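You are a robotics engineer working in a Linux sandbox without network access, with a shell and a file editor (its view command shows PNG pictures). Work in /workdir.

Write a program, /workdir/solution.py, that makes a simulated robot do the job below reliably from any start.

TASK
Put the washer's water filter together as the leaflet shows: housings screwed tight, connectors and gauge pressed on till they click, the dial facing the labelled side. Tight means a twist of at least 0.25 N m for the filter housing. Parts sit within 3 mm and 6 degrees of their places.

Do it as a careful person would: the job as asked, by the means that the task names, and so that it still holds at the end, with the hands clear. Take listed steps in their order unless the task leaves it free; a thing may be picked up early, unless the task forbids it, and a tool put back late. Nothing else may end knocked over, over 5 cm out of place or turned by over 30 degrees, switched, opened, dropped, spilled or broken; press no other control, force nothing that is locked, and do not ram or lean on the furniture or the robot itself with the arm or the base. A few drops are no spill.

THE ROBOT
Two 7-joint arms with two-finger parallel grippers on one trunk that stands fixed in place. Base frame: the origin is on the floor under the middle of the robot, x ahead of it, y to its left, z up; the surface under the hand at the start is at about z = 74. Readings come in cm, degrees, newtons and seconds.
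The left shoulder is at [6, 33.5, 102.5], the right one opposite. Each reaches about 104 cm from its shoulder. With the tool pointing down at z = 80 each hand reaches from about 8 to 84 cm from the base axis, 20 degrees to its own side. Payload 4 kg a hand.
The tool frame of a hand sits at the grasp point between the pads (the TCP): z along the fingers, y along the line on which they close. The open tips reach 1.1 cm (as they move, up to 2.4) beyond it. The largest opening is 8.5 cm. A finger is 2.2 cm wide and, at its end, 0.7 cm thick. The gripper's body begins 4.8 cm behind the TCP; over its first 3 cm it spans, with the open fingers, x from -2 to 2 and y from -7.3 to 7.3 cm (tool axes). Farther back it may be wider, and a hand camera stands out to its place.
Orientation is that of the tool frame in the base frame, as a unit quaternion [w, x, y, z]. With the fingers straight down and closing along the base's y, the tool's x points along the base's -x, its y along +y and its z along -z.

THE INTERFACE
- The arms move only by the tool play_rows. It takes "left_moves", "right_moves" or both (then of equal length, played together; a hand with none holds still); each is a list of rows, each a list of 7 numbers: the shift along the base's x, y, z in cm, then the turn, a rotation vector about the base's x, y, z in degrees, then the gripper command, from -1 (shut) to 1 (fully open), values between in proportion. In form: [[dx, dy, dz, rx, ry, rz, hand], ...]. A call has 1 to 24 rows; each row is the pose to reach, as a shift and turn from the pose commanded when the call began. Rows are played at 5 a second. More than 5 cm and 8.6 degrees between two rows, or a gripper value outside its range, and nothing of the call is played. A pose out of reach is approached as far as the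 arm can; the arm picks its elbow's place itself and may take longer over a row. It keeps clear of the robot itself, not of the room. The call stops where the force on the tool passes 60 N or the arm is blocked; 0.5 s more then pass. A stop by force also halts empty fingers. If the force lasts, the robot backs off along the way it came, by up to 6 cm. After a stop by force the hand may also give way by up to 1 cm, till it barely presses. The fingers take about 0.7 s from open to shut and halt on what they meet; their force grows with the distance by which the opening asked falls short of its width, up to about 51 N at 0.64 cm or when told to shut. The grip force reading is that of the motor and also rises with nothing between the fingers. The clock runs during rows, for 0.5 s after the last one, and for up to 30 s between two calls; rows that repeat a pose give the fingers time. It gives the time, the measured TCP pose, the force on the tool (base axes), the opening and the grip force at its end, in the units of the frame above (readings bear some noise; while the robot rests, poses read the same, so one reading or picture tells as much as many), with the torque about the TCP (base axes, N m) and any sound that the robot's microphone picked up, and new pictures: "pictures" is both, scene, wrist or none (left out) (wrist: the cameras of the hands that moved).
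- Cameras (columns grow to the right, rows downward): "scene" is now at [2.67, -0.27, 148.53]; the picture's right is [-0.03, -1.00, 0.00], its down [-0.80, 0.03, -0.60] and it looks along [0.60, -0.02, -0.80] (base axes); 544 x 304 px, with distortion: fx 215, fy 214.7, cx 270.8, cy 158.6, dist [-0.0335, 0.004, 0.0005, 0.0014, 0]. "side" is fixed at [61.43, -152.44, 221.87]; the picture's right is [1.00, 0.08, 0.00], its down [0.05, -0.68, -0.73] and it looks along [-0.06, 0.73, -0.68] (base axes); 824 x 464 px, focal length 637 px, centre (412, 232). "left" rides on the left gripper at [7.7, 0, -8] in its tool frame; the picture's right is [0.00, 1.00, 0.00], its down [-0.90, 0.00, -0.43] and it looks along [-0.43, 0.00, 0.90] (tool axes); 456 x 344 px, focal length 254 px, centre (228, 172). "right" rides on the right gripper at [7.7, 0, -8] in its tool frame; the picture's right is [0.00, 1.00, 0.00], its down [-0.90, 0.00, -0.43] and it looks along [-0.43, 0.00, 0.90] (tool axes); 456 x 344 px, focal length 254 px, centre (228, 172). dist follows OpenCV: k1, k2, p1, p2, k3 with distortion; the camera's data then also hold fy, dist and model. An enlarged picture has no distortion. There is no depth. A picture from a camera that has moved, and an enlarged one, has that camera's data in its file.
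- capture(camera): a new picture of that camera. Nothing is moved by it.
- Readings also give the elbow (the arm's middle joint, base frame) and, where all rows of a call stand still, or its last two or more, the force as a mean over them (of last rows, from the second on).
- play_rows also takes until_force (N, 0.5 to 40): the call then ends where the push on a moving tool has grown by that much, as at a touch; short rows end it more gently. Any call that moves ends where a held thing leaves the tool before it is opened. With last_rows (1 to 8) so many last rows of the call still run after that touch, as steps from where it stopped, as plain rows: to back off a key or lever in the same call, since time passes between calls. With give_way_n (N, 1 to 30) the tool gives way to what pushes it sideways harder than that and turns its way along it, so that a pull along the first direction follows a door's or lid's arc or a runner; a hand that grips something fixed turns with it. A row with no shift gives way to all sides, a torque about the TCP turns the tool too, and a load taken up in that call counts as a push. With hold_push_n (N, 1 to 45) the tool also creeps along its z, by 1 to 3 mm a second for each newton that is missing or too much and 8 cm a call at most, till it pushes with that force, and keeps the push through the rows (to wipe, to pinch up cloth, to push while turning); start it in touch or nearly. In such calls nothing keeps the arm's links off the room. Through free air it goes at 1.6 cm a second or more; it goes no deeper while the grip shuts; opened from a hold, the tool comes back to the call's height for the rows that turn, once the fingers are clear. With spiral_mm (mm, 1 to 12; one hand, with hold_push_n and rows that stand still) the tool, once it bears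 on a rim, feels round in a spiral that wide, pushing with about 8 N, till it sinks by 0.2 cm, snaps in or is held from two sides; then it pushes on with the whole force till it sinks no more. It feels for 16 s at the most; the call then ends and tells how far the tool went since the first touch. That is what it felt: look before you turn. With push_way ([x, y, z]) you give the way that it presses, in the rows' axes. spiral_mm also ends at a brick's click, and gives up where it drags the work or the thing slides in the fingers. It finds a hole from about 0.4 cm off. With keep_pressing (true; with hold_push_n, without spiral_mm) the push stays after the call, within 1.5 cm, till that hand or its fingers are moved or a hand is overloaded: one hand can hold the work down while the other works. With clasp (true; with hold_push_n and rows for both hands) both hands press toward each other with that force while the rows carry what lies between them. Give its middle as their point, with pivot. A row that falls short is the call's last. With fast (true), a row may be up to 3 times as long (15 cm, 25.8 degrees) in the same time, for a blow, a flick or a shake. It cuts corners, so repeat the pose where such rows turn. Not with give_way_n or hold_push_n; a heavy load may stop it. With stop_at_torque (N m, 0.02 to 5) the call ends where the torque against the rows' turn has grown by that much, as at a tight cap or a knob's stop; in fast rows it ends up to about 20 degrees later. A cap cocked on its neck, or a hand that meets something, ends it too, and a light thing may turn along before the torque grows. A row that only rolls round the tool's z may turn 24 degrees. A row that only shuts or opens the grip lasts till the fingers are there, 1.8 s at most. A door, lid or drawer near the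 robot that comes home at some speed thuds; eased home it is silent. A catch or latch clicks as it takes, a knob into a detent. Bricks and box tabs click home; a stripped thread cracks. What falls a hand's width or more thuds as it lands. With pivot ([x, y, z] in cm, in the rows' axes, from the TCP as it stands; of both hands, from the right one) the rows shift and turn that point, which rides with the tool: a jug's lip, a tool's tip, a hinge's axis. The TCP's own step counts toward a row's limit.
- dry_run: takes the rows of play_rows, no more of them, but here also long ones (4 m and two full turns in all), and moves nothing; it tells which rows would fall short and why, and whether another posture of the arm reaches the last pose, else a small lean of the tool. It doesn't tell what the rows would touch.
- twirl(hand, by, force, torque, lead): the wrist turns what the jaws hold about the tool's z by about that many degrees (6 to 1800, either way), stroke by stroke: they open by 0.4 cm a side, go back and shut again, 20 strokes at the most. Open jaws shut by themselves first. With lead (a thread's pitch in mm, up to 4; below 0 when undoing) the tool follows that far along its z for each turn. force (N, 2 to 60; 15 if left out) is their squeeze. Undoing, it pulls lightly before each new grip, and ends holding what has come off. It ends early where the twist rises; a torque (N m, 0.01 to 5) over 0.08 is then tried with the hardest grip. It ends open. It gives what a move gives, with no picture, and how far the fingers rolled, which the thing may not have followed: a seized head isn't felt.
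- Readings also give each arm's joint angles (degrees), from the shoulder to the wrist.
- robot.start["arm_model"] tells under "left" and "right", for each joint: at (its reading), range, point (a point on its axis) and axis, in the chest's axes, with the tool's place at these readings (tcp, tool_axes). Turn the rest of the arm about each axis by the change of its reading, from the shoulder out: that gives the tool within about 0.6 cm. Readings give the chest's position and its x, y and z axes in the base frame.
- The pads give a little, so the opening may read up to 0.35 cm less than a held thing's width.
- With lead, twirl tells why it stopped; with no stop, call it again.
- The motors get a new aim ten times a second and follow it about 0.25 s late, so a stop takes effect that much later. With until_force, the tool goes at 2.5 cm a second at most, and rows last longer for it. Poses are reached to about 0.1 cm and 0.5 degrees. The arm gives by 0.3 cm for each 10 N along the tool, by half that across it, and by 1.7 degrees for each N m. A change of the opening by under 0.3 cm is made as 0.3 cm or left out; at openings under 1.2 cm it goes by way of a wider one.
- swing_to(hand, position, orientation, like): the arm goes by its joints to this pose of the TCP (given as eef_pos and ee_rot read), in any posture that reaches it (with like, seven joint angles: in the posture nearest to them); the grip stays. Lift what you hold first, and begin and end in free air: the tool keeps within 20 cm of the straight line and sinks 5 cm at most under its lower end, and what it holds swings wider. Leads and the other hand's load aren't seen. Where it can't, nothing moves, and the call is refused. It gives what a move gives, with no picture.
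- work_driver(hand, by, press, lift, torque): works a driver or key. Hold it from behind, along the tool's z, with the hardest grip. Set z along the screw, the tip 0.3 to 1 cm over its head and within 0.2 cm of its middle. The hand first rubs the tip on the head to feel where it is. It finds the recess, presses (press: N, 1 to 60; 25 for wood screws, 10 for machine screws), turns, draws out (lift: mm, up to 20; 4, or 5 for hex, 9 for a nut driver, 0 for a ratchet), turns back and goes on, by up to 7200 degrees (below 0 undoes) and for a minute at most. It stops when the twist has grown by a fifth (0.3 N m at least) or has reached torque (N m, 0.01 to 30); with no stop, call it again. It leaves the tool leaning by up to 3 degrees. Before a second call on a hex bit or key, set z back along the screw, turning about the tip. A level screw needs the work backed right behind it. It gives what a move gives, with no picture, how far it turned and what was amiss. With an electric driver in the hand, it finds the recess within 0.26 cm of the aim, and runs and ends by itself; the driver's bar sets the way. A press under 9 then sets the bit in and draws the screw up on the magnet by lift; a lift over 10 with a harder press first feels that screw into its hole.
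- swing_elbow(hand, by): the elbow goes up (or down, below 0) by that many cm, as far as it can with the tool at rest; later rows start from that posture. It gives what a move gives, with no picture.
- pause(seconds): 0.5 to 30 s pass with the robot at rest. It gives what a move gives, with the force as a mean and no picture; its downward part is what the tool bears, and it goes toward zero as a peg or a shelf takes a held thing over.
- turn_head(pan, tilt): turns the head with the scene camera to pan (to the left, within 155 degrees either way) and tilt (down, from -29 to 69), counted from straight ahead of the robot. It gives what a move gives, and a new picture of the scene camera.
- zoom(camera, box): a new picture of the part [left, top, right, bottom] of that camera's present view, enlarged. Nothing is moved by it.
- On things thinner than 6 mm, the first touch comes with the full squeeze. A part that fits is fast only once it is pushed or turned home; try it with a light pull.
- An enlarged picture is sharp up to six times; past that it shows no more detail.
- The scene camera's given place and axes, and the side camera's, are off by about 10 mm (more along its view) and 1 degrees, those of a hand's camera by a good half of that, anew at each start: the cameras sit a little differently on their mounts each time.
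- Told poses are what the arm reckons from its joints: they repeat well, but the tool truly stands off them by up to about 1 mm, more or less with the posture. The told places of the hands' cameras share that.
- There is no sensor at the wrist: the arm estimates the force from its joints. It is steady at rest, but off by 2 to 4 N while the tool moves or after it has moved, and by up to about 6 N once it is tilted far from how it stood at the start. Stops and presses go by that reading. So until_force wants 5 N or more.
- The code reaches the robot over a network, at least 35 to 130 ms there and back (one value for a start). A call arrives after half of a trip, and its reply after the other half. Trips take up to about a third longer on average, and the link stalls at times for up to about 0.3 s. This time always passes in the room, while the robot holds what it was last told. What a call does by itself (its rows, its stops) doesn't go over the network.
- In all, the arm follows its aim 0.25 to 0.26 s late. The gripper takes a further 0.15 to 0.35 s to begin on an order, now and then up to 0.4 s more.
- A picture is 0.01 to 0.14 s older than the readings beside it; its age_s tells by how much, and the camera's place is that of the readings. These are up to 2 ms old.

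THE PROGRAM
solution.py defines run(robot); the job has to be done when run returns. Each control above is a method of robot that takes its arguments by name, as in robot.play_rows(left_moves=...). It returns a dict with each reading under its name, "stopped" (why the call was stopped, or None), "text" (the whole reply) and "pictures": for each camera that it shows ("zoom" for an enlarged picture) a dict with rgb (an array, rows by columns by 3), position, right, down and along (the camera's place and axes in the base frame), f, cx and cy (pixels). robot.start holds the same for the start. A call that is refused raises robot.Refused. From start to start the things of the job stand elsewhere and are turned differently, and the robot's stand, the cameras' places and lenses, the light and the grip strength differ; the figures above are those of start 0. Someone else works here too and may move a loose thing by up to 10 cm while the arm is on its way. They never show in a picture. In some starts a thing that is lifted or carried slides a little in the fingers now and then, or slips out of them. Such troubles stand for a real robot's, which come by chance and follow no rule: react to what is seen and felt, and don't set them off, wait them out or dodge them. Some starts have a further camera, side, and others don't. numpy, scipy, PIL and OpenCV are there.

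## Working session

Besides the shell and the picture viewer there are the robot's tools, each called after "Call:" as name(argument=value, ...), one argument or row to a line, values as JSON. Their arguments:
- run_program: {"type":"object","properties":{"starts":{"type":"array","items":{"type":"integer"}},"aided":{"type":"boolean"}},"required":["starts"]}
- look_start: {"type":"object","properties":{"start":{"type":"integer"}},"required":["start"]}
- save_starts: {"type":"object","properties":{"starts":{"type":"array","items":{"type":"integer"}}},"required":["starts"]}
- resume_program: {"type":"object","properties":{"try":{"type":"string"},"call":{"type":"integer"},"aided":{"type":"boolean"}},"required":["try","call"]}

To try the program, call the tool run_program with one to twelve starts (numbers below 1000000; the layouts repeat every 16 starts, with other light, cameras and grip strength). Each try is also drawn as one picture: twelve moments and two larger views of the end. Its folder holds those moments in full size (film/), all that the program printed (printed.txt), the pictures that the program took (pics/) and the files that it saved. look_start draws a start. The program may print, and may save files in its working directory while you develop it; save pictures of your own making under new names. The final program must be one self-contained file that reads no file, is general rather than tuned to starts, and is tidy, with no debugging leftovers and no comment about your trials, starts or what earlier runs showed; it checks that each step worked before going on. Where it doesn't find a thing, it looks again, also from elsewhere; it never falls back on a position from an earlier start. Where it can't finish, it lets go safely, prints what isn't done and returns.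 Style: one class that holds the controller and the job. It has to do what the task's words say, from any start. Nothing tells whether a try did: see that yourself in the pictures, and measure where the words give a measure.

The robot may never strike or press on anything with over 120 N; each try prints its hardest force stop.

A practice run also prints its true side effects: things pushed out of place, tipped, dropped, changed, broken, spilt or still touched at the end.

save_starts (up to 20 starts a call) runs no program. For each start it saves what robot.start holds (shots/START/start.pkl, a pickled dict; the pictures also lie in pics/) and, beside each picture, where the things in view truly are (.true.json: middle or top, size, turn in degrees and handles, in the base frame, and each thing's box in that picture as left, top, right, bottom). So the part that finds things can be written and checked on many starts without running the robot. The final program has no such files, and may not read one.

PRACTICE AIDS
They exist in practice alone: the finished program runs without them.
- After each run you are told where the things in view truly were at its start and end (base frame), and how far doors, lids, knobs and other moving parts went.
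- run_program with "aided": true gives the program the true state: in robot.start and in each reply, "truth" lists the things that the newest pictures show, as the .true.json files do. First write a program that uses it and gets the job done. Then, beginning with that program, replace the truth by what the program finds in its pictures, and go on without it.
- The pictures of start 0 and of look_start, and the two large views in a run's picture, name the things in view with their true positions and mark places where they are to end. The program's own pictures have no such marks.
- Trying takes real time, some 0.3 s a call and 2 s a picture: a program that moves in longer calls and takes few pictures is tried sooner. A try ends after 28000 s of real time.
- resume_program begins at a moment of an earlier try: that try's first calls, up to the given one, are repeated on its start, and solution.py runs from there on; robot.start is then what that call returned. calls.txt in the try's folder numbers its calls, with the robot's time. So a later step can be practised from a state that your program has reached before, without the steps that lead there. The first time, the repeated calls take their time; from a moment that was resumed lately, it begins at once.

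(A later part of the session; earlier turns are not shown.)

```bash
cd /workdir && cat src/c_sight.py
```

```text
# ------------------------------------------------------------------------------------ sight
# A view holds a picture in multiples of the table's colour, which takes out exposure and
# colour cast. A colour is the mean and spread of log(red/green), log(blue/green), log(green).

COLOURS = {
    'table': ((0.0, 0.0, -.08), (.025, .045, .25)),
    'wood': ((.11, -.15, -.25), (.05, .08, .35)),
    'dark': ((-.08, .16, -.85), (.05, .08, .35)),
    'black': ((-.04, .1, -1.35), (.06, .09, .28)),
    'white': ((-.055, .11, .05), (.035, .06, .25)),
    'cream': ((-.04, .09, -.06), (.035, .06, .22)),
    'grey': ((-.085, .17, -.15), (.04, .06, .35)),
    'teal': ((-.21, .15, -.3), (.05, .06, .2)),
    'red': ((.74, .03, -.85), (.12, .08, .3)),
    'orange': ((.33, -.63, -.55), (.06, .17, .3)),
    'yellow': ((.04, -.54, .05), (.04, .16, .22)),
    'brass': ((.15, -.57, -.5), (.06, .2, .45)),
    'green': ((-.52, -.28, -.3), (.11, .11, .35)),
    'blue': ((-.46, .59, -.55), (.12, .1, .35))}
LIKENESS, SURE_LIKENESS = .5, .72
CONTRASTS = np.array([[.25, 1.0, .5], [.25, -1.0, .5], [.25, 0.0, -1.0]], np.float32)


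def camera_pose(picture):
    pose = shift(*picture['position'])
    pose[:3, :3] = Rotation.from_matrix(np.array([picture[axis] for axis in ('right', 'down', 'along')]).T).as_matrix()
    return pose


def make_view(picture, camera, things):
    """The view of an undistorted picture, taken from the given camera pose."""
    view = SimpleNamespace(camera=camera, focal=picture['f'], centre=np.array([picture['cx'], picture['cy']]) - .5,
                           rgb=picture['rgb'].astype(np.float32), hidden=np.zeros(picture['rgb'].shape[:2], bool))
    pixels = np.argwhere(~cover(view, things))[::23]
    bare = pixels[in_work_area(on_level(view, pixels[:, ::-1], TABLE))]
    view.rgb /= np.median(view.rgb[tuple((bare if len(bare) > 50 else pixels).T)], 0) + 1e-3
    return view


def in_work_area(places):
    return np.all((places[..., :2] > WORK_AREA[0]) & (places[..., :2] < WORK_AREA[1]), -1)


def project(view, points):
    local = (points - view.camera[:3, 3]) @ view.camera[:3, :3]
    return local[..., :2] / np.maximum(local[..., 2:], 1.0) * view.focal + view.centre


def on_level(view, pixels, height):
    """Where the pixels' rays meet a level plane."""
    rays = np.insert((pixels - view.centre) / view.focal, 2, 1, -1) @ view.camera[:3, :3].T
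    return view.camera[:3, 3] + rays * (height - view.camera[2, 3]) / np.minimum(rays[..., 2:], -.05)


def set_on(view, thing, pose, level):
    """The pose, slid along its line of sight till the thing's lowest point is on the level."""
    middle = place(pose, thing.middle)
    return shift(*on_level(view, project(view, middle), middle[2] + level - lowest(pose, thing.points)) - middle) @ pose


def pixels_per_cm(view, point):
    return view.focal / max((point - view.camera[:3, 3]) @ view.camera[:3, 2], 1.0)


def reframe(view, corner, size, scale):
    """The view's picture from a corner on, scaled; what lies outside it counts as hidden."""
    warp = np.c_[np.eye(2), -np.asarray(corner)] * scale
    rgb = cv2.GaussianBlur(view.rgb, (0, 0), .45 / scale) if scale < .8 else view.rgb
    size = tuple(int(side) for side in size)
    return SimpleNamespace(camera=view.camera, focal=view.focal * scale, centre=(view.centre - corner) * scale,
                           rgb=cv2.warpAffine(rgb, warp, size, borderMode=cv2.BORDER_REPLICATE),
                           hidden=cv2.warpAffine(view.hidden.astype(np.uint8), warp, size, borderValue=1) > 0)


def close_up(view, pieces, poses, margin, scale):
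    """The part of the view that shows the pieces at any of the poses, with a margin in pixels."""
    corners = np.vstack([piece.corners[::4] for piece in pieces])
    pixels = project(view, apply(np.array(poses), corners)).reshape(-1, 2).clip(0, view.hidden.shape[::-1])
    corner = np.floor(pixels.min(0) - margin)
    return reframe(view, corner, (pixels.max(0) + margin - corner) * scale + 1, scale)


def draw(view, pieces, pose):
    """Numbers each pixel by the piece that shows there, from 1; also gives the corners on each outline."""
    eye = (view.camera[:3, 3] - pose[:3, 3]) @ pose[:3, :3]
    depths = [abs(piece.middle[2] - eye[2]) + 1e-4 * length(piece.middle - eye) for piece in pieces]
    labels, outlines = np.zeros(view.hidden.shape, np.uint8), {}
    for k in np.argsort(depths)[::-1].tolist():
        pixels = project(view, apply(pose, pieces[k].corners))
        hull = cv2.convexHull(pixels.astype(np.float32), returnPoints=False)[:, 0]
        cv2.fillConvexPoly(labels, np.round(pixels[hull] * 16).astype(np.int32), k + 1, shift=4)
        outlines[k] = pieces[k].corners[hull]
    return labels, outlines


def cover(view, things):
    """The pixels on or next to the things."""
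    labels = np.zeros(view.hidden.shape, np.uint8)
    for thing in things:
        labels |= draw(view, thing.pieces, thing.pose)[0]
    return cv2.dilate(labels, np.ones((5, 5))) > 0


def masked(view, things):
    return SimpleNamespace(**{**vars(view), 'hidden': view.hidden | cover(view, things)})


def in_front_of(view, things, point):
    """The things that are not plainly farther from the camera than the point, seen from above."""
    away = length((point - view.camera[:3, 3])[:2])
    return [thing for thing in things
            if not 1 < length((place(thing.pose, thing.middle) - point)[:2])
            or length((place(thing.pose, thing.middle) - view.camera[:3, 3])[:2]) < away + 2]


def colour_misses(rgb, colours):
    """One channel for each colour: the square of how many spreads a pixel lies off it."""
    red, green, blue = np.moveaxis(np.log((rgb + .06) / 1.06), -1, 0)
    shade = np.stack([red - green, blue - green, green], -1)
    means, spreads = np.array([COLOURS[name] for name in colours], np.float32).transpose(1, 0, 2)
    return np.sum(((shade[..., None, :] - means) / spreads) ** 2, -1)


def colour_chances(view, colours):
    """One channel for each colour: how likely a pixel is to show it rather than the table or wood."""
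    fits = (1 + colour_misses(view.rgb, ('table', 'wood', *colours)) / 6) ** -5
    return fits[..., 2:] / (fits[..., 2:] + fits[..., :1] + fits[..., 1:2] + 2e-3) * ~view.hidden[..., None]


def colours_of(pieces):
    return sorted({piece.colour for piece in pieces} - {None})


def edge_directions(channels, sharp):
    """Twice the direction of the edge at each pixel, as a vector no longer than 1."""
    across, down = (cv2.Sobel(channels, cv2.CV_32F, *order) / 8 for order in ((1, 0), (0, 1)))
    doubled = np.stack([np.sum(across ** 2 - down ** 2, -1), 2 * np.sum(across * down, -1)], -1)
    return doubled / (np.sum(across ** 2 + down ** 2, -1, keepdims=True) + sharp ** 2)


def outline(view, pieces, pose):
    """Visible points on the pieces' outlines, in the thing's frame, with their outward normals in the picture."""
    labels, outlines = draw(view, pieces, pose)
    labels[view.hidden] = 0
    labels[[0, 1, -2, -1]] = labels[:, [0, 1, -2, -1]] = 0
    points, normals = [], []
    for k, corners in outlines.items():
        corners = np.vstack([corners, corners[:1]])
        sides = np.diff(project(view, apply(pose, corners)), axis=0)
        run = np.r_[0, np.cumsum(length(sides))]
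        stations = np.linspace(0, run[-1], int(np.clip(run[-1] / 3, 12, 150)), endpoint=False)
        along = np.stack([np.interp(stations, run, column) for column in corners.T], -1)
        outward = unit(sides)[np.searchsorted(run[:-1], stations, 'right') - 1, ::-1] * (1, -1)
        inside = np.round(project(view, apply(pose, along)) - outward).astype(int)
        visible = labels[tuple(np.clip(inside[:, ::-1], 0, np.array(labels.shape) - 1).T)] == k + 1
        points.append(along[visible])
        normals.append(outward[visible])
    return np.vstack(points), np.vstack(normals)


def nearest_edges(channels, pixels, normals, width):
    """How far along its normal each pixel's best edge lies, and how much that edge is to be trusted.

    The last channel tells where the thing's colours are; an edge at which they end is preferred.
    """
    offsets = np.arange(-width - 1.5, width + 1.6, .5)
    places = pixels[:, None] + normals[:, None] * offsets[:, None]
    sideways = normals[:, None, ::-1] * (1, -1)
    profile = sum(cv2.remap(channels, (places + k * sideways).astype(np.float32), None, cv2.INTER_LINEAR,
                            borderMode=cv2.BORDER_REPLICATE) for k in (-1, 0, 1)) / 3
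    slope = 2 * length(gaussian_filter1d(profile[..., :3], 1.3, axis=1, order=1, mode='nearest'))
    ending = np.maximum(-gaussian_filter1d(profile[..., 3], 3, axis=1, order=1, mode='nearest'), 0)[:, 1:-1]
    before, here, after = slope[:, :-2], slope[:, 1:-1], slope[:, 2:]
    peaks = (np.sqrt(here) * (1 + 15 * ending) * np.exp(-(offsets[1:-1] / width) ** 2)
             * ((here >= before) & (here >= after)))
    best = np.arange(len(pixels)), peaks.argmax(1)
    fraction = (before - after)[best] / np.minimum((before - 2 * here + after)[best], -1e-6)
    return offsets[1:-1][best[1]] + .25 * fraction.clip(-1, 1), np.minimum(here[best] / .04, 1) * (peaks[best] > 0)


def fit(view, pieces, pose, frame, play, widest=.4):
    """Moves a pose till its outlines lie on the picture's edges; play is its freedom in the given frame."""
    scale = pixels_per_cm(view, frame[:3, 3])
    view = close_up(view, pieces, [pose], 2 * scale, 1)
    channels = np.dstack([view.rgb @ CONTRASTS, colour_chances(view, colours_of(pieces)).max(-1)])
    inner, change = np.linalg.inv(frame) @ pose, np.zeros(6)
    for width in np.geomspace(widest, widest / 4, 6):
        pose = frame @ twist(change) @ inner
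        points, normals = outline(view, pieces, pose)
        if len(points) < 12:
            break
        pixels = project(view, apply(pose, points))
        reach = max(width * scale, 1.5)
        offsets, trust = nearest_edges(channels, pixels, normals, reach)
        slopes = np.stack([np.sum((project(view, apply(frame @ twist(change + nudge) @ inner, points)) - pixels)
                                  * normals, -1) for nudge in np.eye(6) * 1e-3], -1) * 1e3
        step, prior = np.zeros(6), 1 / np.square(play)
        for _ in range(8):
            weights = trust / (1 + ((offsets - slopes @ step) / (reach / 3)) ** 2) / (.05 * scale + .5) ** 2
            step = np.linalg.solve(slopes.T * weights @ slopes + np.diag(prior),
                                   slopes.T * weights @ offsets - prior * change)
        change = change + step
    return frame @ twist(change) @ inner


def edge_marks(view, pieces, pose):
    """For points along the pieces' visible outline, from 0 to 1: how plainly the picture has an edge there."""
    view = close_up(view, pieces, [pose], 8, 1)
    points, normals = outline(view, pieces, pose)
    if len(points) < 12:
        return np.zeros(1)
    places = project(view, apply(pose, points))[:, None] + normals[:, None] * np.array([[-.7], [0], [.7]])
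    edges = cv2.remap(edge_directions(view.rgb @ CONTRASTS, .015), places.astype(np.float32), None, cv2.INTER_LINEAR)
    doubled = np.c_[normals[:, 0] ** 2 - normals[:, 1] ** 2, 2 * normals.prod(1)]
    return np.sum(edges * doubled[:, None], -1).max(1).clip(0, 1) ** 2


def agreement(view, pieces, pose):
    return edge_marks(view, pieces, pose).mean()


def line_of_sight(view, point):
    """A frame at the point whose z runs along the camera's ray."""
    z = unit(point - view.camera[:3, 3])
    y = unit(np.cross(z, view.camera[:3, 0]))
    frame = shift(*point)
    frame[:3, :3] = np.stack([np.cross(y, z), y, z], -1)
    return frame


def extent(pieces):
    """The middle of a thing and its radius about that."""
    corners = np.vstack([piece.corners for piece in pieces])
    middle = (corners.min(0) + corners.max(0)) / 2
    return middle, length(corners - middle).max()


def stencil(view, pieces, pose, colours):
    """Weights on edge directions and colour chances that add up to about 1 where the pieces show."""
    labels = draw(view, pieces, pose)[0]
    left, top, width, height = cv2.boundingRect(cv2.dilate(labels, np.ones((7, 7))))
    box = np.s_[top:top + height, left:left + width]
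    labels, shown = labels[box], ~view.hidden[box]
    if np.count_nonzero(labels * shown) <= np.count_nonzero(labels) / 8:
        return None, None
    around = (cv2.dilate(labels, np.ones((7, 7))) > 0) & (labels == 0) & shown
    areas = np.array([[piece.colour == colour for colour in colours] for piece in pieces])[labels - (labels > 0)]
    areas &= labels[..., None] > 0
    lines = edge_directions(cv2.GaussianBlur(np.dstack([labels > 0, areas]).astype(np.float32), (0, 0), .6), .2)
    if length(lines)[shown].sum() < length(lines).sum() / 4:
        return None, None
    lines, areas = lines * shown[..., None], areas * shown[..., None]
    sizes = areas.sum((0, 1)) + 1e-3
    patches = (areas / sizes - .7 * around[..., None] / (around.sum() + 1)) * np.sqrt(sizes) / np.sqrt(sizes).sum()
    return (left, top), np.dstack([lines / (length(lines).sum() + 1e-3), patches]).astype(np.float32) * .6


def search(view, pieces, poses, span):
    """Slides each pose across the picture by up to span; gives the best likeness to the picture and its pose."""
    middle, radius = extent(pieces)
    fineness = max(24 / radius, 4)
    scale, slide = fineness / pixels_per_cm(view, place(poses[0], middle)), int(span * fineness)
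    window, colours = close_up(view, pieces, poses, (slide + 6) / scale, scale), colours_of(pieces)
    edges = edge_directions(window.rgb @ CONTRASTS, .02) * ~window.hidden[..., None]
    seen = np.pad(np.dstack([edges, colour_chances(window, colours)]), ((slide, slide), (slide, slide), (0, 0)))
    best = -1.0, poses[0]
    for pose in poses:
        corner, weights = stencil(window, pieces, pose, colours)
        if corner is None:
            continue
        patch = seen[corner[1]:, corner[0]:][:weights.shape[0] + 2 * slide, :weights.shape[1] + 2 * slide]
        scores = sum(cv2.matchTemplate(patch[..., k], weights[..., k], cv2.TM_CCORR) for k in range(seen.shape[2]))
        _, score, _, peak = cv2.minMaxLoc(scores)
        if score > best[0]:
            best = score, shift(*view.camera[:3, :2] @ np.subtract(peak, slide) / fineness) @ pose
    return best


def rough_poses(view, wanted, lead, level):
    """For each of a thing's ways to rest, its best likeness and pose with its key piece near the lead pixel."""
    for rests in wanted.rests:
        keys, pixel = place(rests, wanted.key.middle), lead
        for span in (wanted.key.size / 2 + 1, wanted.key.size / 4 + .5):
            poses = shift(*(on_level(view, pixel, level + keys[:, 2:]) - keys).T) @ rests
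            likeness, pose = search(view, wanted.pieces, poses, span)
            pixel = project(view, place(pose, wanted.key.middle))
        yield likeness, pose


def colour_fault(view, pieces, pose):
    """By how many spreads the worst of the pieces' main colours is missed, even by its truer pixels."""
    view = close_up(view, pieces, [pose], 2, 1)
    labels, faults = draw(view, pieces, pose)[0] * ~view.hidden, [0.0]
    for colour in colours_of(pieces):
        area = np.isin(labels, [k + 1 for k, piece in enumerate(pieces) if piece.colour == colour])
        if area.sum() > max(25, .06 * np.count_nonzero(labels)):
            faults.append(np.percentile(colour_misses(view.rgb[area], [colour]), 35))
    return np.sqrt(max(faults))


def rating(view, pieces, pose):
    """How well the picture bears out a pose, in colours and in edges; about 0.9 where it is plain to see."""
    doubt = .15 * max(colour_fault(view, pieces, pose) - 2, 0) ** 2
    return (search(view, pieces, [pose], 0)[0] + agreement(view, pieces, pose)) / 2 - doubt


def blobs(view, wanted, known):
    """Pixels at which the colour of a thing's key piece gathers over the work area, the likeliest first."""
    fineness = min(3, 15 / wanted.key.size)
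    scale, size = fineness / pixels_per_cm(view, on_level(view, view.centre, TABLE)), fineness * wanted.key.size
    small = reframe(view, np.zeros(2), np.array(view.hidden.shape[::-1]) * scale, scale)
    places = on_level(small, np.indices(small.hidden.shape[::-1]).T, TABLE + wanted.middle[2])
    chance = colour_chances(small, [wanted.key.colour])[..., 0] ** 2
    chance *= in_work_area(places) * (1 - .8 * cover(small, known))
    near, far = (cv2.GaussianBlur(chance, (0, 0), k * size, borderType=cv2.BORDER_CONSTANT) for k in (.85, 1.7))
    heights = near - .7 * far
    for _ in range(8):
        _, height, _, peak = cv2.minMaxLoc(heights)
        if height > .005:
            yield np.array(peak) / scale
        cv2.circle(heights, peak, int(1.3 * size + 2), 0, -1)


def dial_marks(view, pose):
    """The share of dark marks on the gauge's face toward the camera: a tenth on the dial, none on the back."""
    side = np.sign((view.camera[:3, 3] - pose[:3, 3]) @ pose[:3, 0])
    face = np.dstack([np.full((33, 33), .95 * side), *np.mgrid[-1.6:1.61:.1, 3:6.21:.1]])
    pixels = project(view, apply(pose, face)).astype(np.float32)
    shades = cv2.remap(view.rgb[..., 1], pixels, None, cv2.INTER_LINEAR)
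    darker = 1 - shades / (cv2.medianBlur(cv2.medianBlur(shades, 5), 5) + 1e-3)
    return np.mean(darker[length(face[..., 1:] - (0, 4.6)) < 1.6] > .12)


def mosaic(views):
    """One view out of several that were taken from the same place."""
    focal, centre, size = 830, np.array([760, 220]), (1520, 700)
    tiles = [reframe(view, view.centre - centre * view.focal / focal, size, focal / view.focal) for view in views]
    weights = np.array([cv2.distanceTransform(np.uint8(~tile.hidden), cv2.DIST_L1, 3) for tile in tiles]) + 1e-4
    rgb = sum(tile.rgb * weight[..., None] for tile, weight in zip(tiles, weights / weights.sum(0)))
    return SimpleNamespace(camera=views[0].camera, focal=focal, centre=centre, rgb=rgb, hidden=weights.max(0) < 1)


def calibrate(sightings):
    """A hand camera's mounting error and the manifold's pose, from pairs of told camera pose and pose seen from it."""
    def misfit(values):
        error, manifold = twist(values[:6]), twist(np.r_[values[6:9], 0, 0, values[9]])
        misses = []
        for told, seen in sightings:
            looked_at = told[:3, 3] + told[:3, 2] * (seen[2, 3] - told[2, 3]) / told[2, 2]
            around = looked_at + 6 * np.vstack([np.eye(3)[:2], -np.eye(3)[:2]])
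            misses.append(apply(told @ error @ np.linalg.inv(told) @ seen @ np.linalg.inv(manifold), around) - around)
        return np.r_[np.ravel(misses) / .1, values[:6], (values[8] - TABLE) / .1]
    start = np.r_[np.zeros(6), step_between(np.eye(4), sightings[0][1])[[0, 1, 2, 5]]]
    result = least_squares(misfit, start, loss='soft_l1')
    return twist(result.x[:6]), twist(np.r_[result.x[6:9], 0, 0, result.x[9]]), np.abs(result.fun[:-7]).max() * .1
```

```bash
cd /workdir && cat src/d_motion.py src/e_look.py
```

```text
# -------------------------------------------------------------------------------------- job

GAP = .45               # between each open finger and the part
TOUCH = 8.0             # N
PRESS = 45.0            # N
TIGHT = .6              # N m, well over the least that counts as tight
PITCH = 2.5             # mm for each turn of a housing
CARRY_PACE = .55        # of the full speed, so that what slips out does not fly far
REGRASP = 15.0          # the effort that setting a part down on the way is worth
HOPS = np.array([(0, 0), (.25, 0), (-.25, 0), (0, .25), (0, -.25), (.5, 0), (-.5, 0)])
GAZES = [(0, 50), (12, 54), (-12, 46)]
MISHAPS = (RuntimeError, ValueError, IndexError, cv2.error)     # the latter from pictures that make no sense


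class FilterAssembler:
    """Drives the robot and does the job. A step that goes wrong raises one of MISHAPS."""

    def __init__(self, robot):
        self.robot = robot
        self.state = dict(robot.start)
        self.opening = {hand: FULL_OPENING for hand in SIDES}
        self.mount_error = {camera: np.eye(4) for camera in (*SIDES, 'head')}
        self.table = TABLE
        self.gaze = GAZES[0]
        self.manifold = make_thing('manifold', FIXTURES, MANIFOLD[2], [turn('z', np.arange(-12, 13, 3))])
        self.leaflet = make_thing('leaflet', LEAFLET, LEAFLET[0], [turn('z', np.arange(-24, 25, 3))])
        self.parts = parts_in_order()
        self.load = None
        self.clicked = False

    def known(self, but=None):
        return [thing for thing in (self.manifold, self.leaflet, *self.parts)
                if thing.pose is not None and thing is not but]

    def seat(self, part):
        return self.manifold.pose @ part.seat

    # ------------------------------------------------------------------------------ moving

    def call(self, control, **arguments):
        try:
            reply = getattr(self.robot, control)(**arguments)
        except self.robot.Refused as refusal:
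            raise RuntimeError(f'{control} was refused: {refusal}') from refusal
        self.state.update(reply)
        self.clicked |= re.search(r'heard:.*(snap|click)', reply['text']) is not None
        if self.load and self.state[f'{self.load.hand}_width'] < self.load.hold.width * .6:
            part, self.load = self.load.part, None
            raise RuntimeError(f'the {part.name} slipped out of the fingers')
        return reply

    def pose(self, hand):
        w, x, y, z = self.state[f'{hand}_ee_rot']
        pose = shift(*self.state[f'{hand}_eef_pos'])
        pose[:3, :3] = Rotation.from_quat([x, y, z, w]).as_matrix()
        return pose

    def joints(self, hand):
        return np.array(self.state[f'{hand}_joint angles'])

    def carries(self, hand):
        return self.load is not None and self.load.hand == hand

    def play(self, hand, steps, **options):
        """Plays rows of shifts and turns with the present opening; returns why they stopped."""
        command = 2 * self.opening[hand] / FULL_OPENING - 1
        rows = [[*map(float, step), float(command)] for step in steps]
        return self.call('play_rows', **{f'{hand}_moves': rows}, pictures='none', **options)['stopped']

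    def move(self, hand, *waypoints):
        """Runs through the waypoints as fast as rows may, or with a load at a gentler pace."""
        pace = CARRY_PACE if self.carries(hand) else 1
        rows, last, before = [], self.pose(hand), self.pose(hand)
        for waypoint in waypoints:
            for pose in line(before, waypoint, 1 + int(8 * row_share(before, waypoint, pace))):
                if row_share(last, pose, pace) > 1:
                    rows.append(before)
                    last = before
                before = pose
        rows.append(before)
        while rows:
            start = self.pose(hand)
            rows[:1] = line(start, rows[0], 1 + int(row_share(start, rows[0]) / 1.02))
            count = next((k for k, row in enumerate(rows[:24]) if length(step_between(start, row)[3:]) > 165), 24)
            stopped = self.play(hand, [step_between(start, row) for row in rows[:count]])
            if stopped:
                raise RuntimeError(stopped)
            del rows[:count]

    def feel(self, hand, goal, stride=.5):
        """Goes straight toward the goal till it touches twice at one place; gives the distance left."""
        left = np.inf
        for _ in range(5):
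            step = step_between(self.pose(hand), goal)
            count = int(np.clip(max(length(step[:3]) / stride, length(step[3:]) / 4), 1, 23)) + 1
            stopped = self.play(hand, np.linspace(0, 1, count + 1)[1:, None] * step, until_force=TOUCH)
            before, left = left, length(goal[:3, 3] - self.pose(hand)[:3, 3])
            if not stopped or left < .4 or left > before - .2:
                break
        return left

    def push_down(self, hand, **manner):
        self.play(hand, np.zeros((15, 6)), hold_push_n=PRESS, push_way=[0, 0, -1], **manner)

    def grip(self, hand, opening):
        self.opening[hand] = float(np.clip(opening, 0, FULL_OPENING))
        self.play(hand, [np.zeros(6)])
        return self.state[f'{hand}_width']

    def reached(self, hand, goal):
        miss = step_between(self.pose(hand), goal)
        return length(miss[:3]) < .5 and length(miss[3:]) < 2

    def cramped(self, hand, goal):
        """Tells whether the elbow has wandered so far that the arm could not work at the goal."""
        up, out = elbow_axes(hand, wrist_offset(hand, self.pose(hand)))
        elbow = self.state[f'{hand}_elbow'] - shoulder(hand)
        swivel = np.degrees(np.arctan2(elbow @ out, elbow @ up))
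        joints = joints_for(hand, goal @ shift(z=np.array([0, 8])), swivel)
        spare = np.minimum(joints - JOINT_LOW, JOINT_HIGH - joints).min()
        return abs(swivel - SWIVEL) > (30 if spare > 10 else 10) or self.joints(hand)[[1, 5]].min() < 0

    def swing(self, hand, goal, spheres):
        """Swings the arm into its planned posture, high over the goal since the tool strays on the way."""
        raised = within_reach(hand, shift(z=np.arange(0, 25, 3)) @ goal)
        wide = spheres + (0, 0, 0, 4)
        room = np.minimum(clearance(raised, wide, self.known()), lowest(raised, wide) - self.table - 3)
        safe = raised[np.minimum(room, 1).argmax()]
        self.move(hand, safe)
        x, y, z, w = Rotation.from_matrix(safe[:3, :3]).as_quat()
        self.call('swing_to', hand=hand, position=safe[:3, 3].tolist(), orientation=[w, x, y, z],
                  like=joints_for(hand, safe).tolist())

    def low_levels(self, hand, poses, spheres):
        """Levels for a way that stays low over the bare table and climbs only for what stands there."""
        levels = self.table + np.arange(3.5, 34, 2)
        raised = within_reach(hand, raised_to(levels[:, None], poses, spheres))
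        needed = levels[np.minimum(clearance(raised, spheres, self.known()), 2.8).argmax(0)]
        run = np.r_[0, np.cumsum(length(np.diff(apply(poses, spheres[:, :3]), axis=0)).mean(1))]
        return np.max(needed - np.maximum(np.abs(run[:, None] - run) - 3, 0), 1)

    def route(self, hand, goal, spheres):
        """The lowest way over everything to a pose above the goal, found by blending the joints."""
        start, things = self.pose(hand), self.known()
        if row_share(start, goal) < 1:
            return [start]
        middle = pose_for(hand, np.linspace(*joints_for(hand, np.stack([start, goal])), 30))
        at_ends = np.repeat(np.minimum(clearance(np.stack([start, goal]), spheres, things), 1.5), 8)
        low = [self.low_levels(hand, middle, spheres)] if self.carries(hand) else []
        best = None
        for level in (*low, *self.table + np.arange(9.5, 34, 2)):
            high = within_reach(hand, raised_to(level, middle, spheres))
            ramps = np.array(line(start, high[0], 8) + line(goal, high[-1], 8))
            room = min(clearance(high, spheres, things).min() - 2.2,
                       (clearance(ramps, spheres, things) - at_ends + .3).min())
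            if best is None or room > best[0] + .1:
                best = room, high
            if room >= 0:
                break
        if best[0] < -1.7:
            raise RuntimeError(f'the {hand} hand has no free way')
        return best[1]

    def travel(self, hand, goal, opening=None):
        """Takes the hand through free air to the goal, setting the opening on the way."""
        for other in SIDES.keys() - {hand}:
            if self.pose(other)[1, 3] * SIDES[other] < 55 and goal[1, 3] * SIDES[hand] < 58:
                self.park(other)
        spheres = hand_spheres(self.state[f'{hand}_width'])
        if opening is not None:
            self.opening[hand] = min(opening, FULL_OPENING)
            spheres = np.vstack([spheres, hand_spheres(self.opening[hand])])
        if self.carries(hand):
            points = apply(np.linalg.inv(self.load.pose), self.load.part.points[::6])
            spheres = np.vstack([spheres, np.insert(points, 3, 0, -1)])
        for again in (False, True):
            way = self.route(hand, goal, spheres)
            if len(way) > 1:
                self.move(hand, *way)
            if again or self.cramped(hand, goal) or not self.reached(hand, way[-1]):
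                self.swing(hand, way[-1], spheres)
            self.move(hand, way[-1], goal)
            if self.reached(hand, goal):
                return
        raise RuntimeError(f'the {hand} arm falls short')

    def park(self, hand):
        goal = shift(36, 60 * SIDES[hand], 104) @ pointing_down(100 * SIDES[hand])
        if row_share(self.pose(hand), goal) > .5:
            self.travel(hand, goal)

    # ----------------------------------------------------------------------------- looking

    def look(self, hand):
        """A view of the hand's camera, with the fingers masked."""
        picture = self.call('capture', camera=hand)['pictures'][hand]
        own = [SimpleNamespace(pieces=fingers(self.state[f'{hand}_width']), pose=self.pose(hand))]
        carried = [SimpleNamespace(pieces=self.load.part.pieces, pose=self.load_pose())] if self.load else []
        view = make_view(picture, camera_pose(picture) @ self.mount_error[hand], own + carried + self.known())
        view.hidden = cover(view, own)
        return view

    def look_from(self, hand, point, distance, yaws=np.arange(0, 360, 20), leans=np.array([-25, -12, 0])):
        """A view of the point, at the one of the yaws (mirrored for the right hand) and leans that suits the arm best."""
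        turns = pointing_down(np.reshape(yaws, (-1, 1)) * SIDES[hand], leans).reshape(-1, 4, 4)
        wished = shift(*point) @ turns @ shift(*-LENS[:3, 3] - distance * LENS[:3, 2])
        goals = within_reach(hand, wished, 4)
        efforts = (np.maximum(25 - slack(hand, goals), 0) + length((goals - wished)[:, :3, 3])
                   + np.abs(joints_for(hand, goals) - self.joints(hand)).max(1) / 20)
        self.travel(hand, goals[efforts.argmin()], FULL_OPENING)
        self.call('pause', seconds=.5)
        return self.look(hand)

    def overview(self):
        """A sharp view of the whole table and one that takes in the leaflet, by the head camera."""
        for hand in SIDES:
            self.park(hand)
        whole = self.call('turn_head', pan=self.gaze[0], tilt=self.gaze[1])['pictures']['scene']
        boxes = [(left, top, left + .63, top + .355) for top in (-.26, 0, .23) for left in (-.9, -.315, .27)]
        views = []
        for box in (*boxes, (-.7, -.55, .7, .24)):
            box = np.reshape(box, (2, 2)) * whole['f'] + (whole['cx'], whole['cy'])
            box = box.clip(0, whole['rgb'].shape[1::-1]).ravel().tolist()
            picture = self.call('zoom', camera='scene', box=box)['pictures']['zoom']
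            views.append(make_view(picture, camera_pose(picture) @ self.mount_error['head'], self.known()))
        return mosaic(views[:-1]), views[-1]

    def find(self, view, wanted, expected=None, least=LIKENESS):
        """The likeliest pose of a resting thing in the view, or None."""
        leads = [rough_poses(view, wanted, pixel, self.table) for pixel in blobs(view, wanted, self.known())]
        if expected is not None:
            pixel, level = project(view, place(expected, wanted.key.middle)), lowest(expected, wanted.points)
            leads.insert(0, [search(view, wanted.pieces, expected[None], 1), *rough_poses(view, wanted, pixel, level)])
        best, tried = (least, None), []
        for lead in leads:
            for likeness, rough in sorted(lead, key=lambda guess: -guess[0]):
                if likeness < max(.7 * least, best[0] - .25) or any(np.abs(rough - old).max() < .15 for old in tried):
                    continue
                tried.append(rough)
                merit, pose = self.refine(view, wanted, rough)
                merit -= .05 * misses_at(wanted, pose) + .04 * (lowest(pose, wanted.points) - self.table)
                merit -= self.clashes(wanted, pose)
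                if expected is not None and length(place(pose - expected, wanted.middle)) < 1.5:
                    merit += .15
                if merit > best[0]:
                    best = merit, pose
            if best[0] > SURE_LIKENESS:
                break
        return best[1]

    def clashes(self, wanted, pose):
        """Tells whether a pose would take up the room of a part that is already fitted."""
        return clearance(pose, np.r_[wanted.middle, 0][None], [part for part in self.parts if part.seated]) < -.3

    def settle(self, view, wanted, pose):
        """Slides a pose along its line of sight till it rests on the table or a fixture; also gives the gap to those."""
        levels = self.table + np.arange(0, 6, .15)
        poses = np.array([set_on(view, wanted, pose, level) for level in levels])
        gaps = clearance(poses, wanted.points, [] if self.manifold.pose is None else [self.manifold])
        k = np.argmax(gaps > -.2)
        return set_on(view, wanted, pose, levels[k] - (min(gaps[k], 0) if k else 0)), gaps[k]

    def refine(self, view, wanted, pose):
        """The rating and exact pose of a thing that is roughly known; by a fixture, it may lean on it."""
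        for widest in (max(.4, wanted.key.size / 12), .3):
            pose, gap = self.settle(view, wanted, pose)
            pose = fit(view, wanted.pieces, pose, shift(*place(pose, wanted.middle)), (1, 1, .02, .2, .2, 10), widest)
        best = rating(view, wanted.pieces, pose), pose
        if gap < .8:
            frame = shift(*place(pose, wanted.middle))
            tilted = frame @ leanings((15, 30, 45), 8) @ np.linalg.inv(frame) @ pose
            for guess in (pose, search(view, wanted.pieces, tilted, 1)[1]):
                askew = fit(view, wanted.pieces, guess, frame, (1, 1, .4, 15, 15, 15))
                askew = self.settle(view, wanted, askew)[0]
                likeness = rating(view, wanted.pieces, askew) - .03
                if likeness > best[0]:
                    best = likeness, askew
        return best

    def decoys(self):
        """The manifold's spigots, ports and labels, whose colours the parts share."""
        return SimpleNamespace(pieces=MANIFOLD[6:] + LABELS, pose=self.manifold.pose)

    def spot_parts(self, view):
        """Looks for the parts whose places are unknown; the plainly seen ones then mask what they hide."""
        view = masked(view, [self.decoys(), *(part for part in self.parts if part.pose is not None)])
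        for least in (SURE_LIKENESS, LIKENESS):
            for part in self.parts:
                if part.pose is None:
                    part.pose = self.find(view, part, least=least)
                    view = view if part.pose is None else masked(view, [part])
        for kind in ('ring', 'housing'):
            alike = [part for part in self.parts if part.kind == kind and not part.seated]
            poses = sorted((part.pose for part in alike), key=lambda pose: np.inf if pose is None else -pose[1, 3])
            for part, pose in zip(alike, poses):
                part.pose = pose

    def take_stock(self, table_view, leaflet_view):
        """Finds the leaflet and every loose part anew."""
        for loose in (self.leaflet, *(part for part in self.parts if not part.seated)):
            loose.pose = None
        self.leaflet.pose = self.find(leaflet_view, self.leaflet)
        self.spot_parts(table_view)

    def search_for(self, part):
        """Looks for a lost part with the head, then with the hands all over the table."""
        self.take_stock(*self.overview())
        for hand, side in SIDES.items():
            for x, y in ((45, 10), (62, 10), (78, 10), (80, 36), (60, 40), (40, 36)):
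                if part.pose is None:
                    self.spot_parts(self.look_from(hand, (x, y * side, self.table), 38))
        if part.pose is None:
            part.vain_searches += 1
            raise RuntimeError(f'the {part.name} is not to be seen')

    def sight_manifold(self, view, pose):
        """The manifold's pose as this camera would have it, from one that is right within a few mm."""
        frame = shift(*on_level(view, view.centre, self.table + 3))
        pose = fit(view, MANIFOLD[2:], pose, frame, (1, 1, 1, .5, .05, .5), .7)
        return fit(view, FIXTURES, pose, frame, np.ones(6), .35)

    def calibrate_hand(self, hand):
        """Finds how the hand's camera really sits, from views of the manifold; gives the manifold's pose."""
        views, sightings, manifold = [], {}, self.manifold.pose
        for y, yaw, lean in ((13, 178, 0), (-3, 100, -20), (9, 20, 0)):
            self.mount_error[hand] = np.eye(4)
            views.append(self.look_from(hand, place(manifold, (0, y * SIDES[hand] - 2, 3)), 27, yaw, lean))
        error, told = np.eye(4), [view.camera for view in views]
        for k in 2 * list(range(len(views))):
            views[k].camera = told[k] @ error
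            if k not in sightings:
                heights = np.zeros(1) if sightings else np.arange(-2.5, 2.6, .5)
                manifold = search(views[k], MANIFOLD, shift(z=heights) @ manifold, 3.5)[1]
            sightings[k] = told[k], told[k] @ np.linalg.inv(views[k].camera) @ self.sight_manifold(views[k], manifold)
            error, manifold, misfit = calibrate(list(sightings.values()))
        if misfit > .25:
            raise RuntimeError(f'the views of the {hand} camera do not agree')
        self.mount_error[hand] = error
        return manifold

    def survey(self):
        """Finds the manifold, sets all cameras right by it, and takes stock of the table."""
        self.manifold.pose = None
        for hand in SIDES:
            if self.cramped(hand, self.pose(hand)):
                self.swing(hand, self.pose(hand), hand_spheres(FULL_OPENING))
        views = self.overview()
        rough = self.find(views[0], self.manifold, least=.7 * LIKENESS)
        if rough is None:
            raise RuntimeError('the manifold is not to be seen')
        self.manifold.pose = rough
        self.take_stock(*views)
        self.manifold.pose = line(*(self.calibrate_hand(hand) for hand in ('right', 'left')), 2)[0]
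        self.table = self.manifold.pose[2, 3]
        correction = self.manifold.pose @ np.linalg.inv(self.sight_manifold(views[0], rough))
        self.mount_error['head'] = (self.mount_error['head'] @ np.linalg.inv(views[0].camera)
                                    @ correction @ views[0].camera)
        for view in views:
            view.camera = correction @ view.camera
        self.take_stock(*views)

    def locate(self, hand, part):
        """Measures a resting part anew from close by, or else from above; its pose becomes None if it has gone."""
        expected, middle = part.pose, place(part.pose, part.middle)
        others = [other for other in self.parts if other.pose is not None and other is not part]
        for least in (SURE_LIKENESS, LIKENESS):
            part.pose = expected
            view = self.look(hand) if least > LIKENESS else self.look_from(hand, middle, 24 + part.height)
            part.pose = None
            part.pose = self.find(masked(view, [self.decoys(), *in_front_of(view, others, middle)]), part, expected, least)
            if part.pose is not None:
                return
        part.misses.append(expected)

    def load_pose(self):
        return self.pose(self.load.hand) @ np.linalg.inv(self.load.pose)

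    def measure_load(self):
        """Sees how the load sits in the fingers: as it was taken, or else slid down, rolled or swung. Gives the view."""
        view, tool, part = self.look(self.load.hand), self.pose(self.load.hand), self.load.part
        taken, pieces, guesses = self.load_pose(), part.pieces, []
        sight, roll_play = line_of_sight(view, tool[:3, 3]), 3 if len(part.rolls) > 1 else .2
        for drop in np.arange(0, 2.5, .4):
            for rolled in shift(z=-drop) @ taken @ part.rolls:
                doubt = .06 * (drop > 0) + .004 * length(step_between(taken, rolled)[3:])
                if drop:
                    rolled = fit(view, pieces, rolled, shift(*tool[:3, 3]), (.02, .02, .3, .5, .5, .2), .25)
                play = (.03, .03, .01, .2, .2, roll_play) if drop else (.1, .1, .01, 1, .2, roll_play)
                guesses.append((doubt, fit(view, pieces, rolled, sight, play, .2)))
        for slid in shift(z=-np.array([0, .7, 1.4])) @ tool:
            swung = search(view, pieces, slid @ turn('y', np.arange(-42, 43, 6)) @ np.linalg.inv(tool) @ taken, .4)[1]
            guesses.append((.22, fit(view, pieces, swung, tool, (.3, .05, .3, .3, 5, .3), .25)))
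        marks = [edge_marks(view, pieces, pose) for _, pose in guesses]
        merits = [np.sum(seen - .45) / max(map(len, marks)) - doubt for seen, (doubt, _) in zip(marks, guesses)]
        self.load.pose = np.linalg.inv(guesses[np.argmax(merits)][1]) @ tool
        return view

    def seat_seen(self, view, part):
        """The part's seat as it shows in a hand's view, which spares the camera's small errors."""
        carried = SimpleNamespace(pieces=part.pieces, pose=self.load_pose())
        view = masked(view, [carried, *(other for other in self.parts if other.pose is not None)])
        pieces = [piece for piece in MANIFOLD[3:] if abs(piece.middle[1] - part.seat[1, 3]) < 1]
        frame = line_of_sight(view, place(self.manifold.pose, pieces[-1].middle))
        return fit(view, pieces, self.manifold.pose, frame, (.07, .07, .01, .01, .01, .01), .2) @ part.seat

    def look_at_seat(self, part):
        """A view of the part's seat from the labelled side."""
        middle = place(self.seat(part), part.middle)
        return self.look_from(self.hand_for(part), middle, 21 if part.kind == 'gauge' else 26, 0, 20)

    def inspect(self, view, part):
        """The part's pose if the view shows it in or just over its seat, or else None."""
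        seat = self.seat(part)
        beside = [other for other in self.parts if other.pose is not None and abs(other.pose[1, 3] - seat[1, 3]) > 1]
        boss = [SimpleNamespace(pieces=[post(2.2, 1.6, 1.65, None)], pose=seat)] * (part.kind == 'ring')
        view = masked(view, in_front_of(view, beside, seat[:3, 3]) + boss)
        guesses = shift(z=np.arange(0, 1.7, .4))[:, None] @ seat @ (SPINS if part.kind == 'gauge' else SPINS[:1])
        fits = [fit(view, part.pieces, guess, shift(*guess[:3, 3]), (.08, .08, .15, 1, 1, 10), .25)
                for guess in guesses.reshape(-1, 4, 4)]
        pose = max(fits, key=lambda pose: agreement(view, part.pieces, pose) - pose[2, 3] / 20)
        return pose if rating(view, part.pieces, pose) > LIKENESS else None
```

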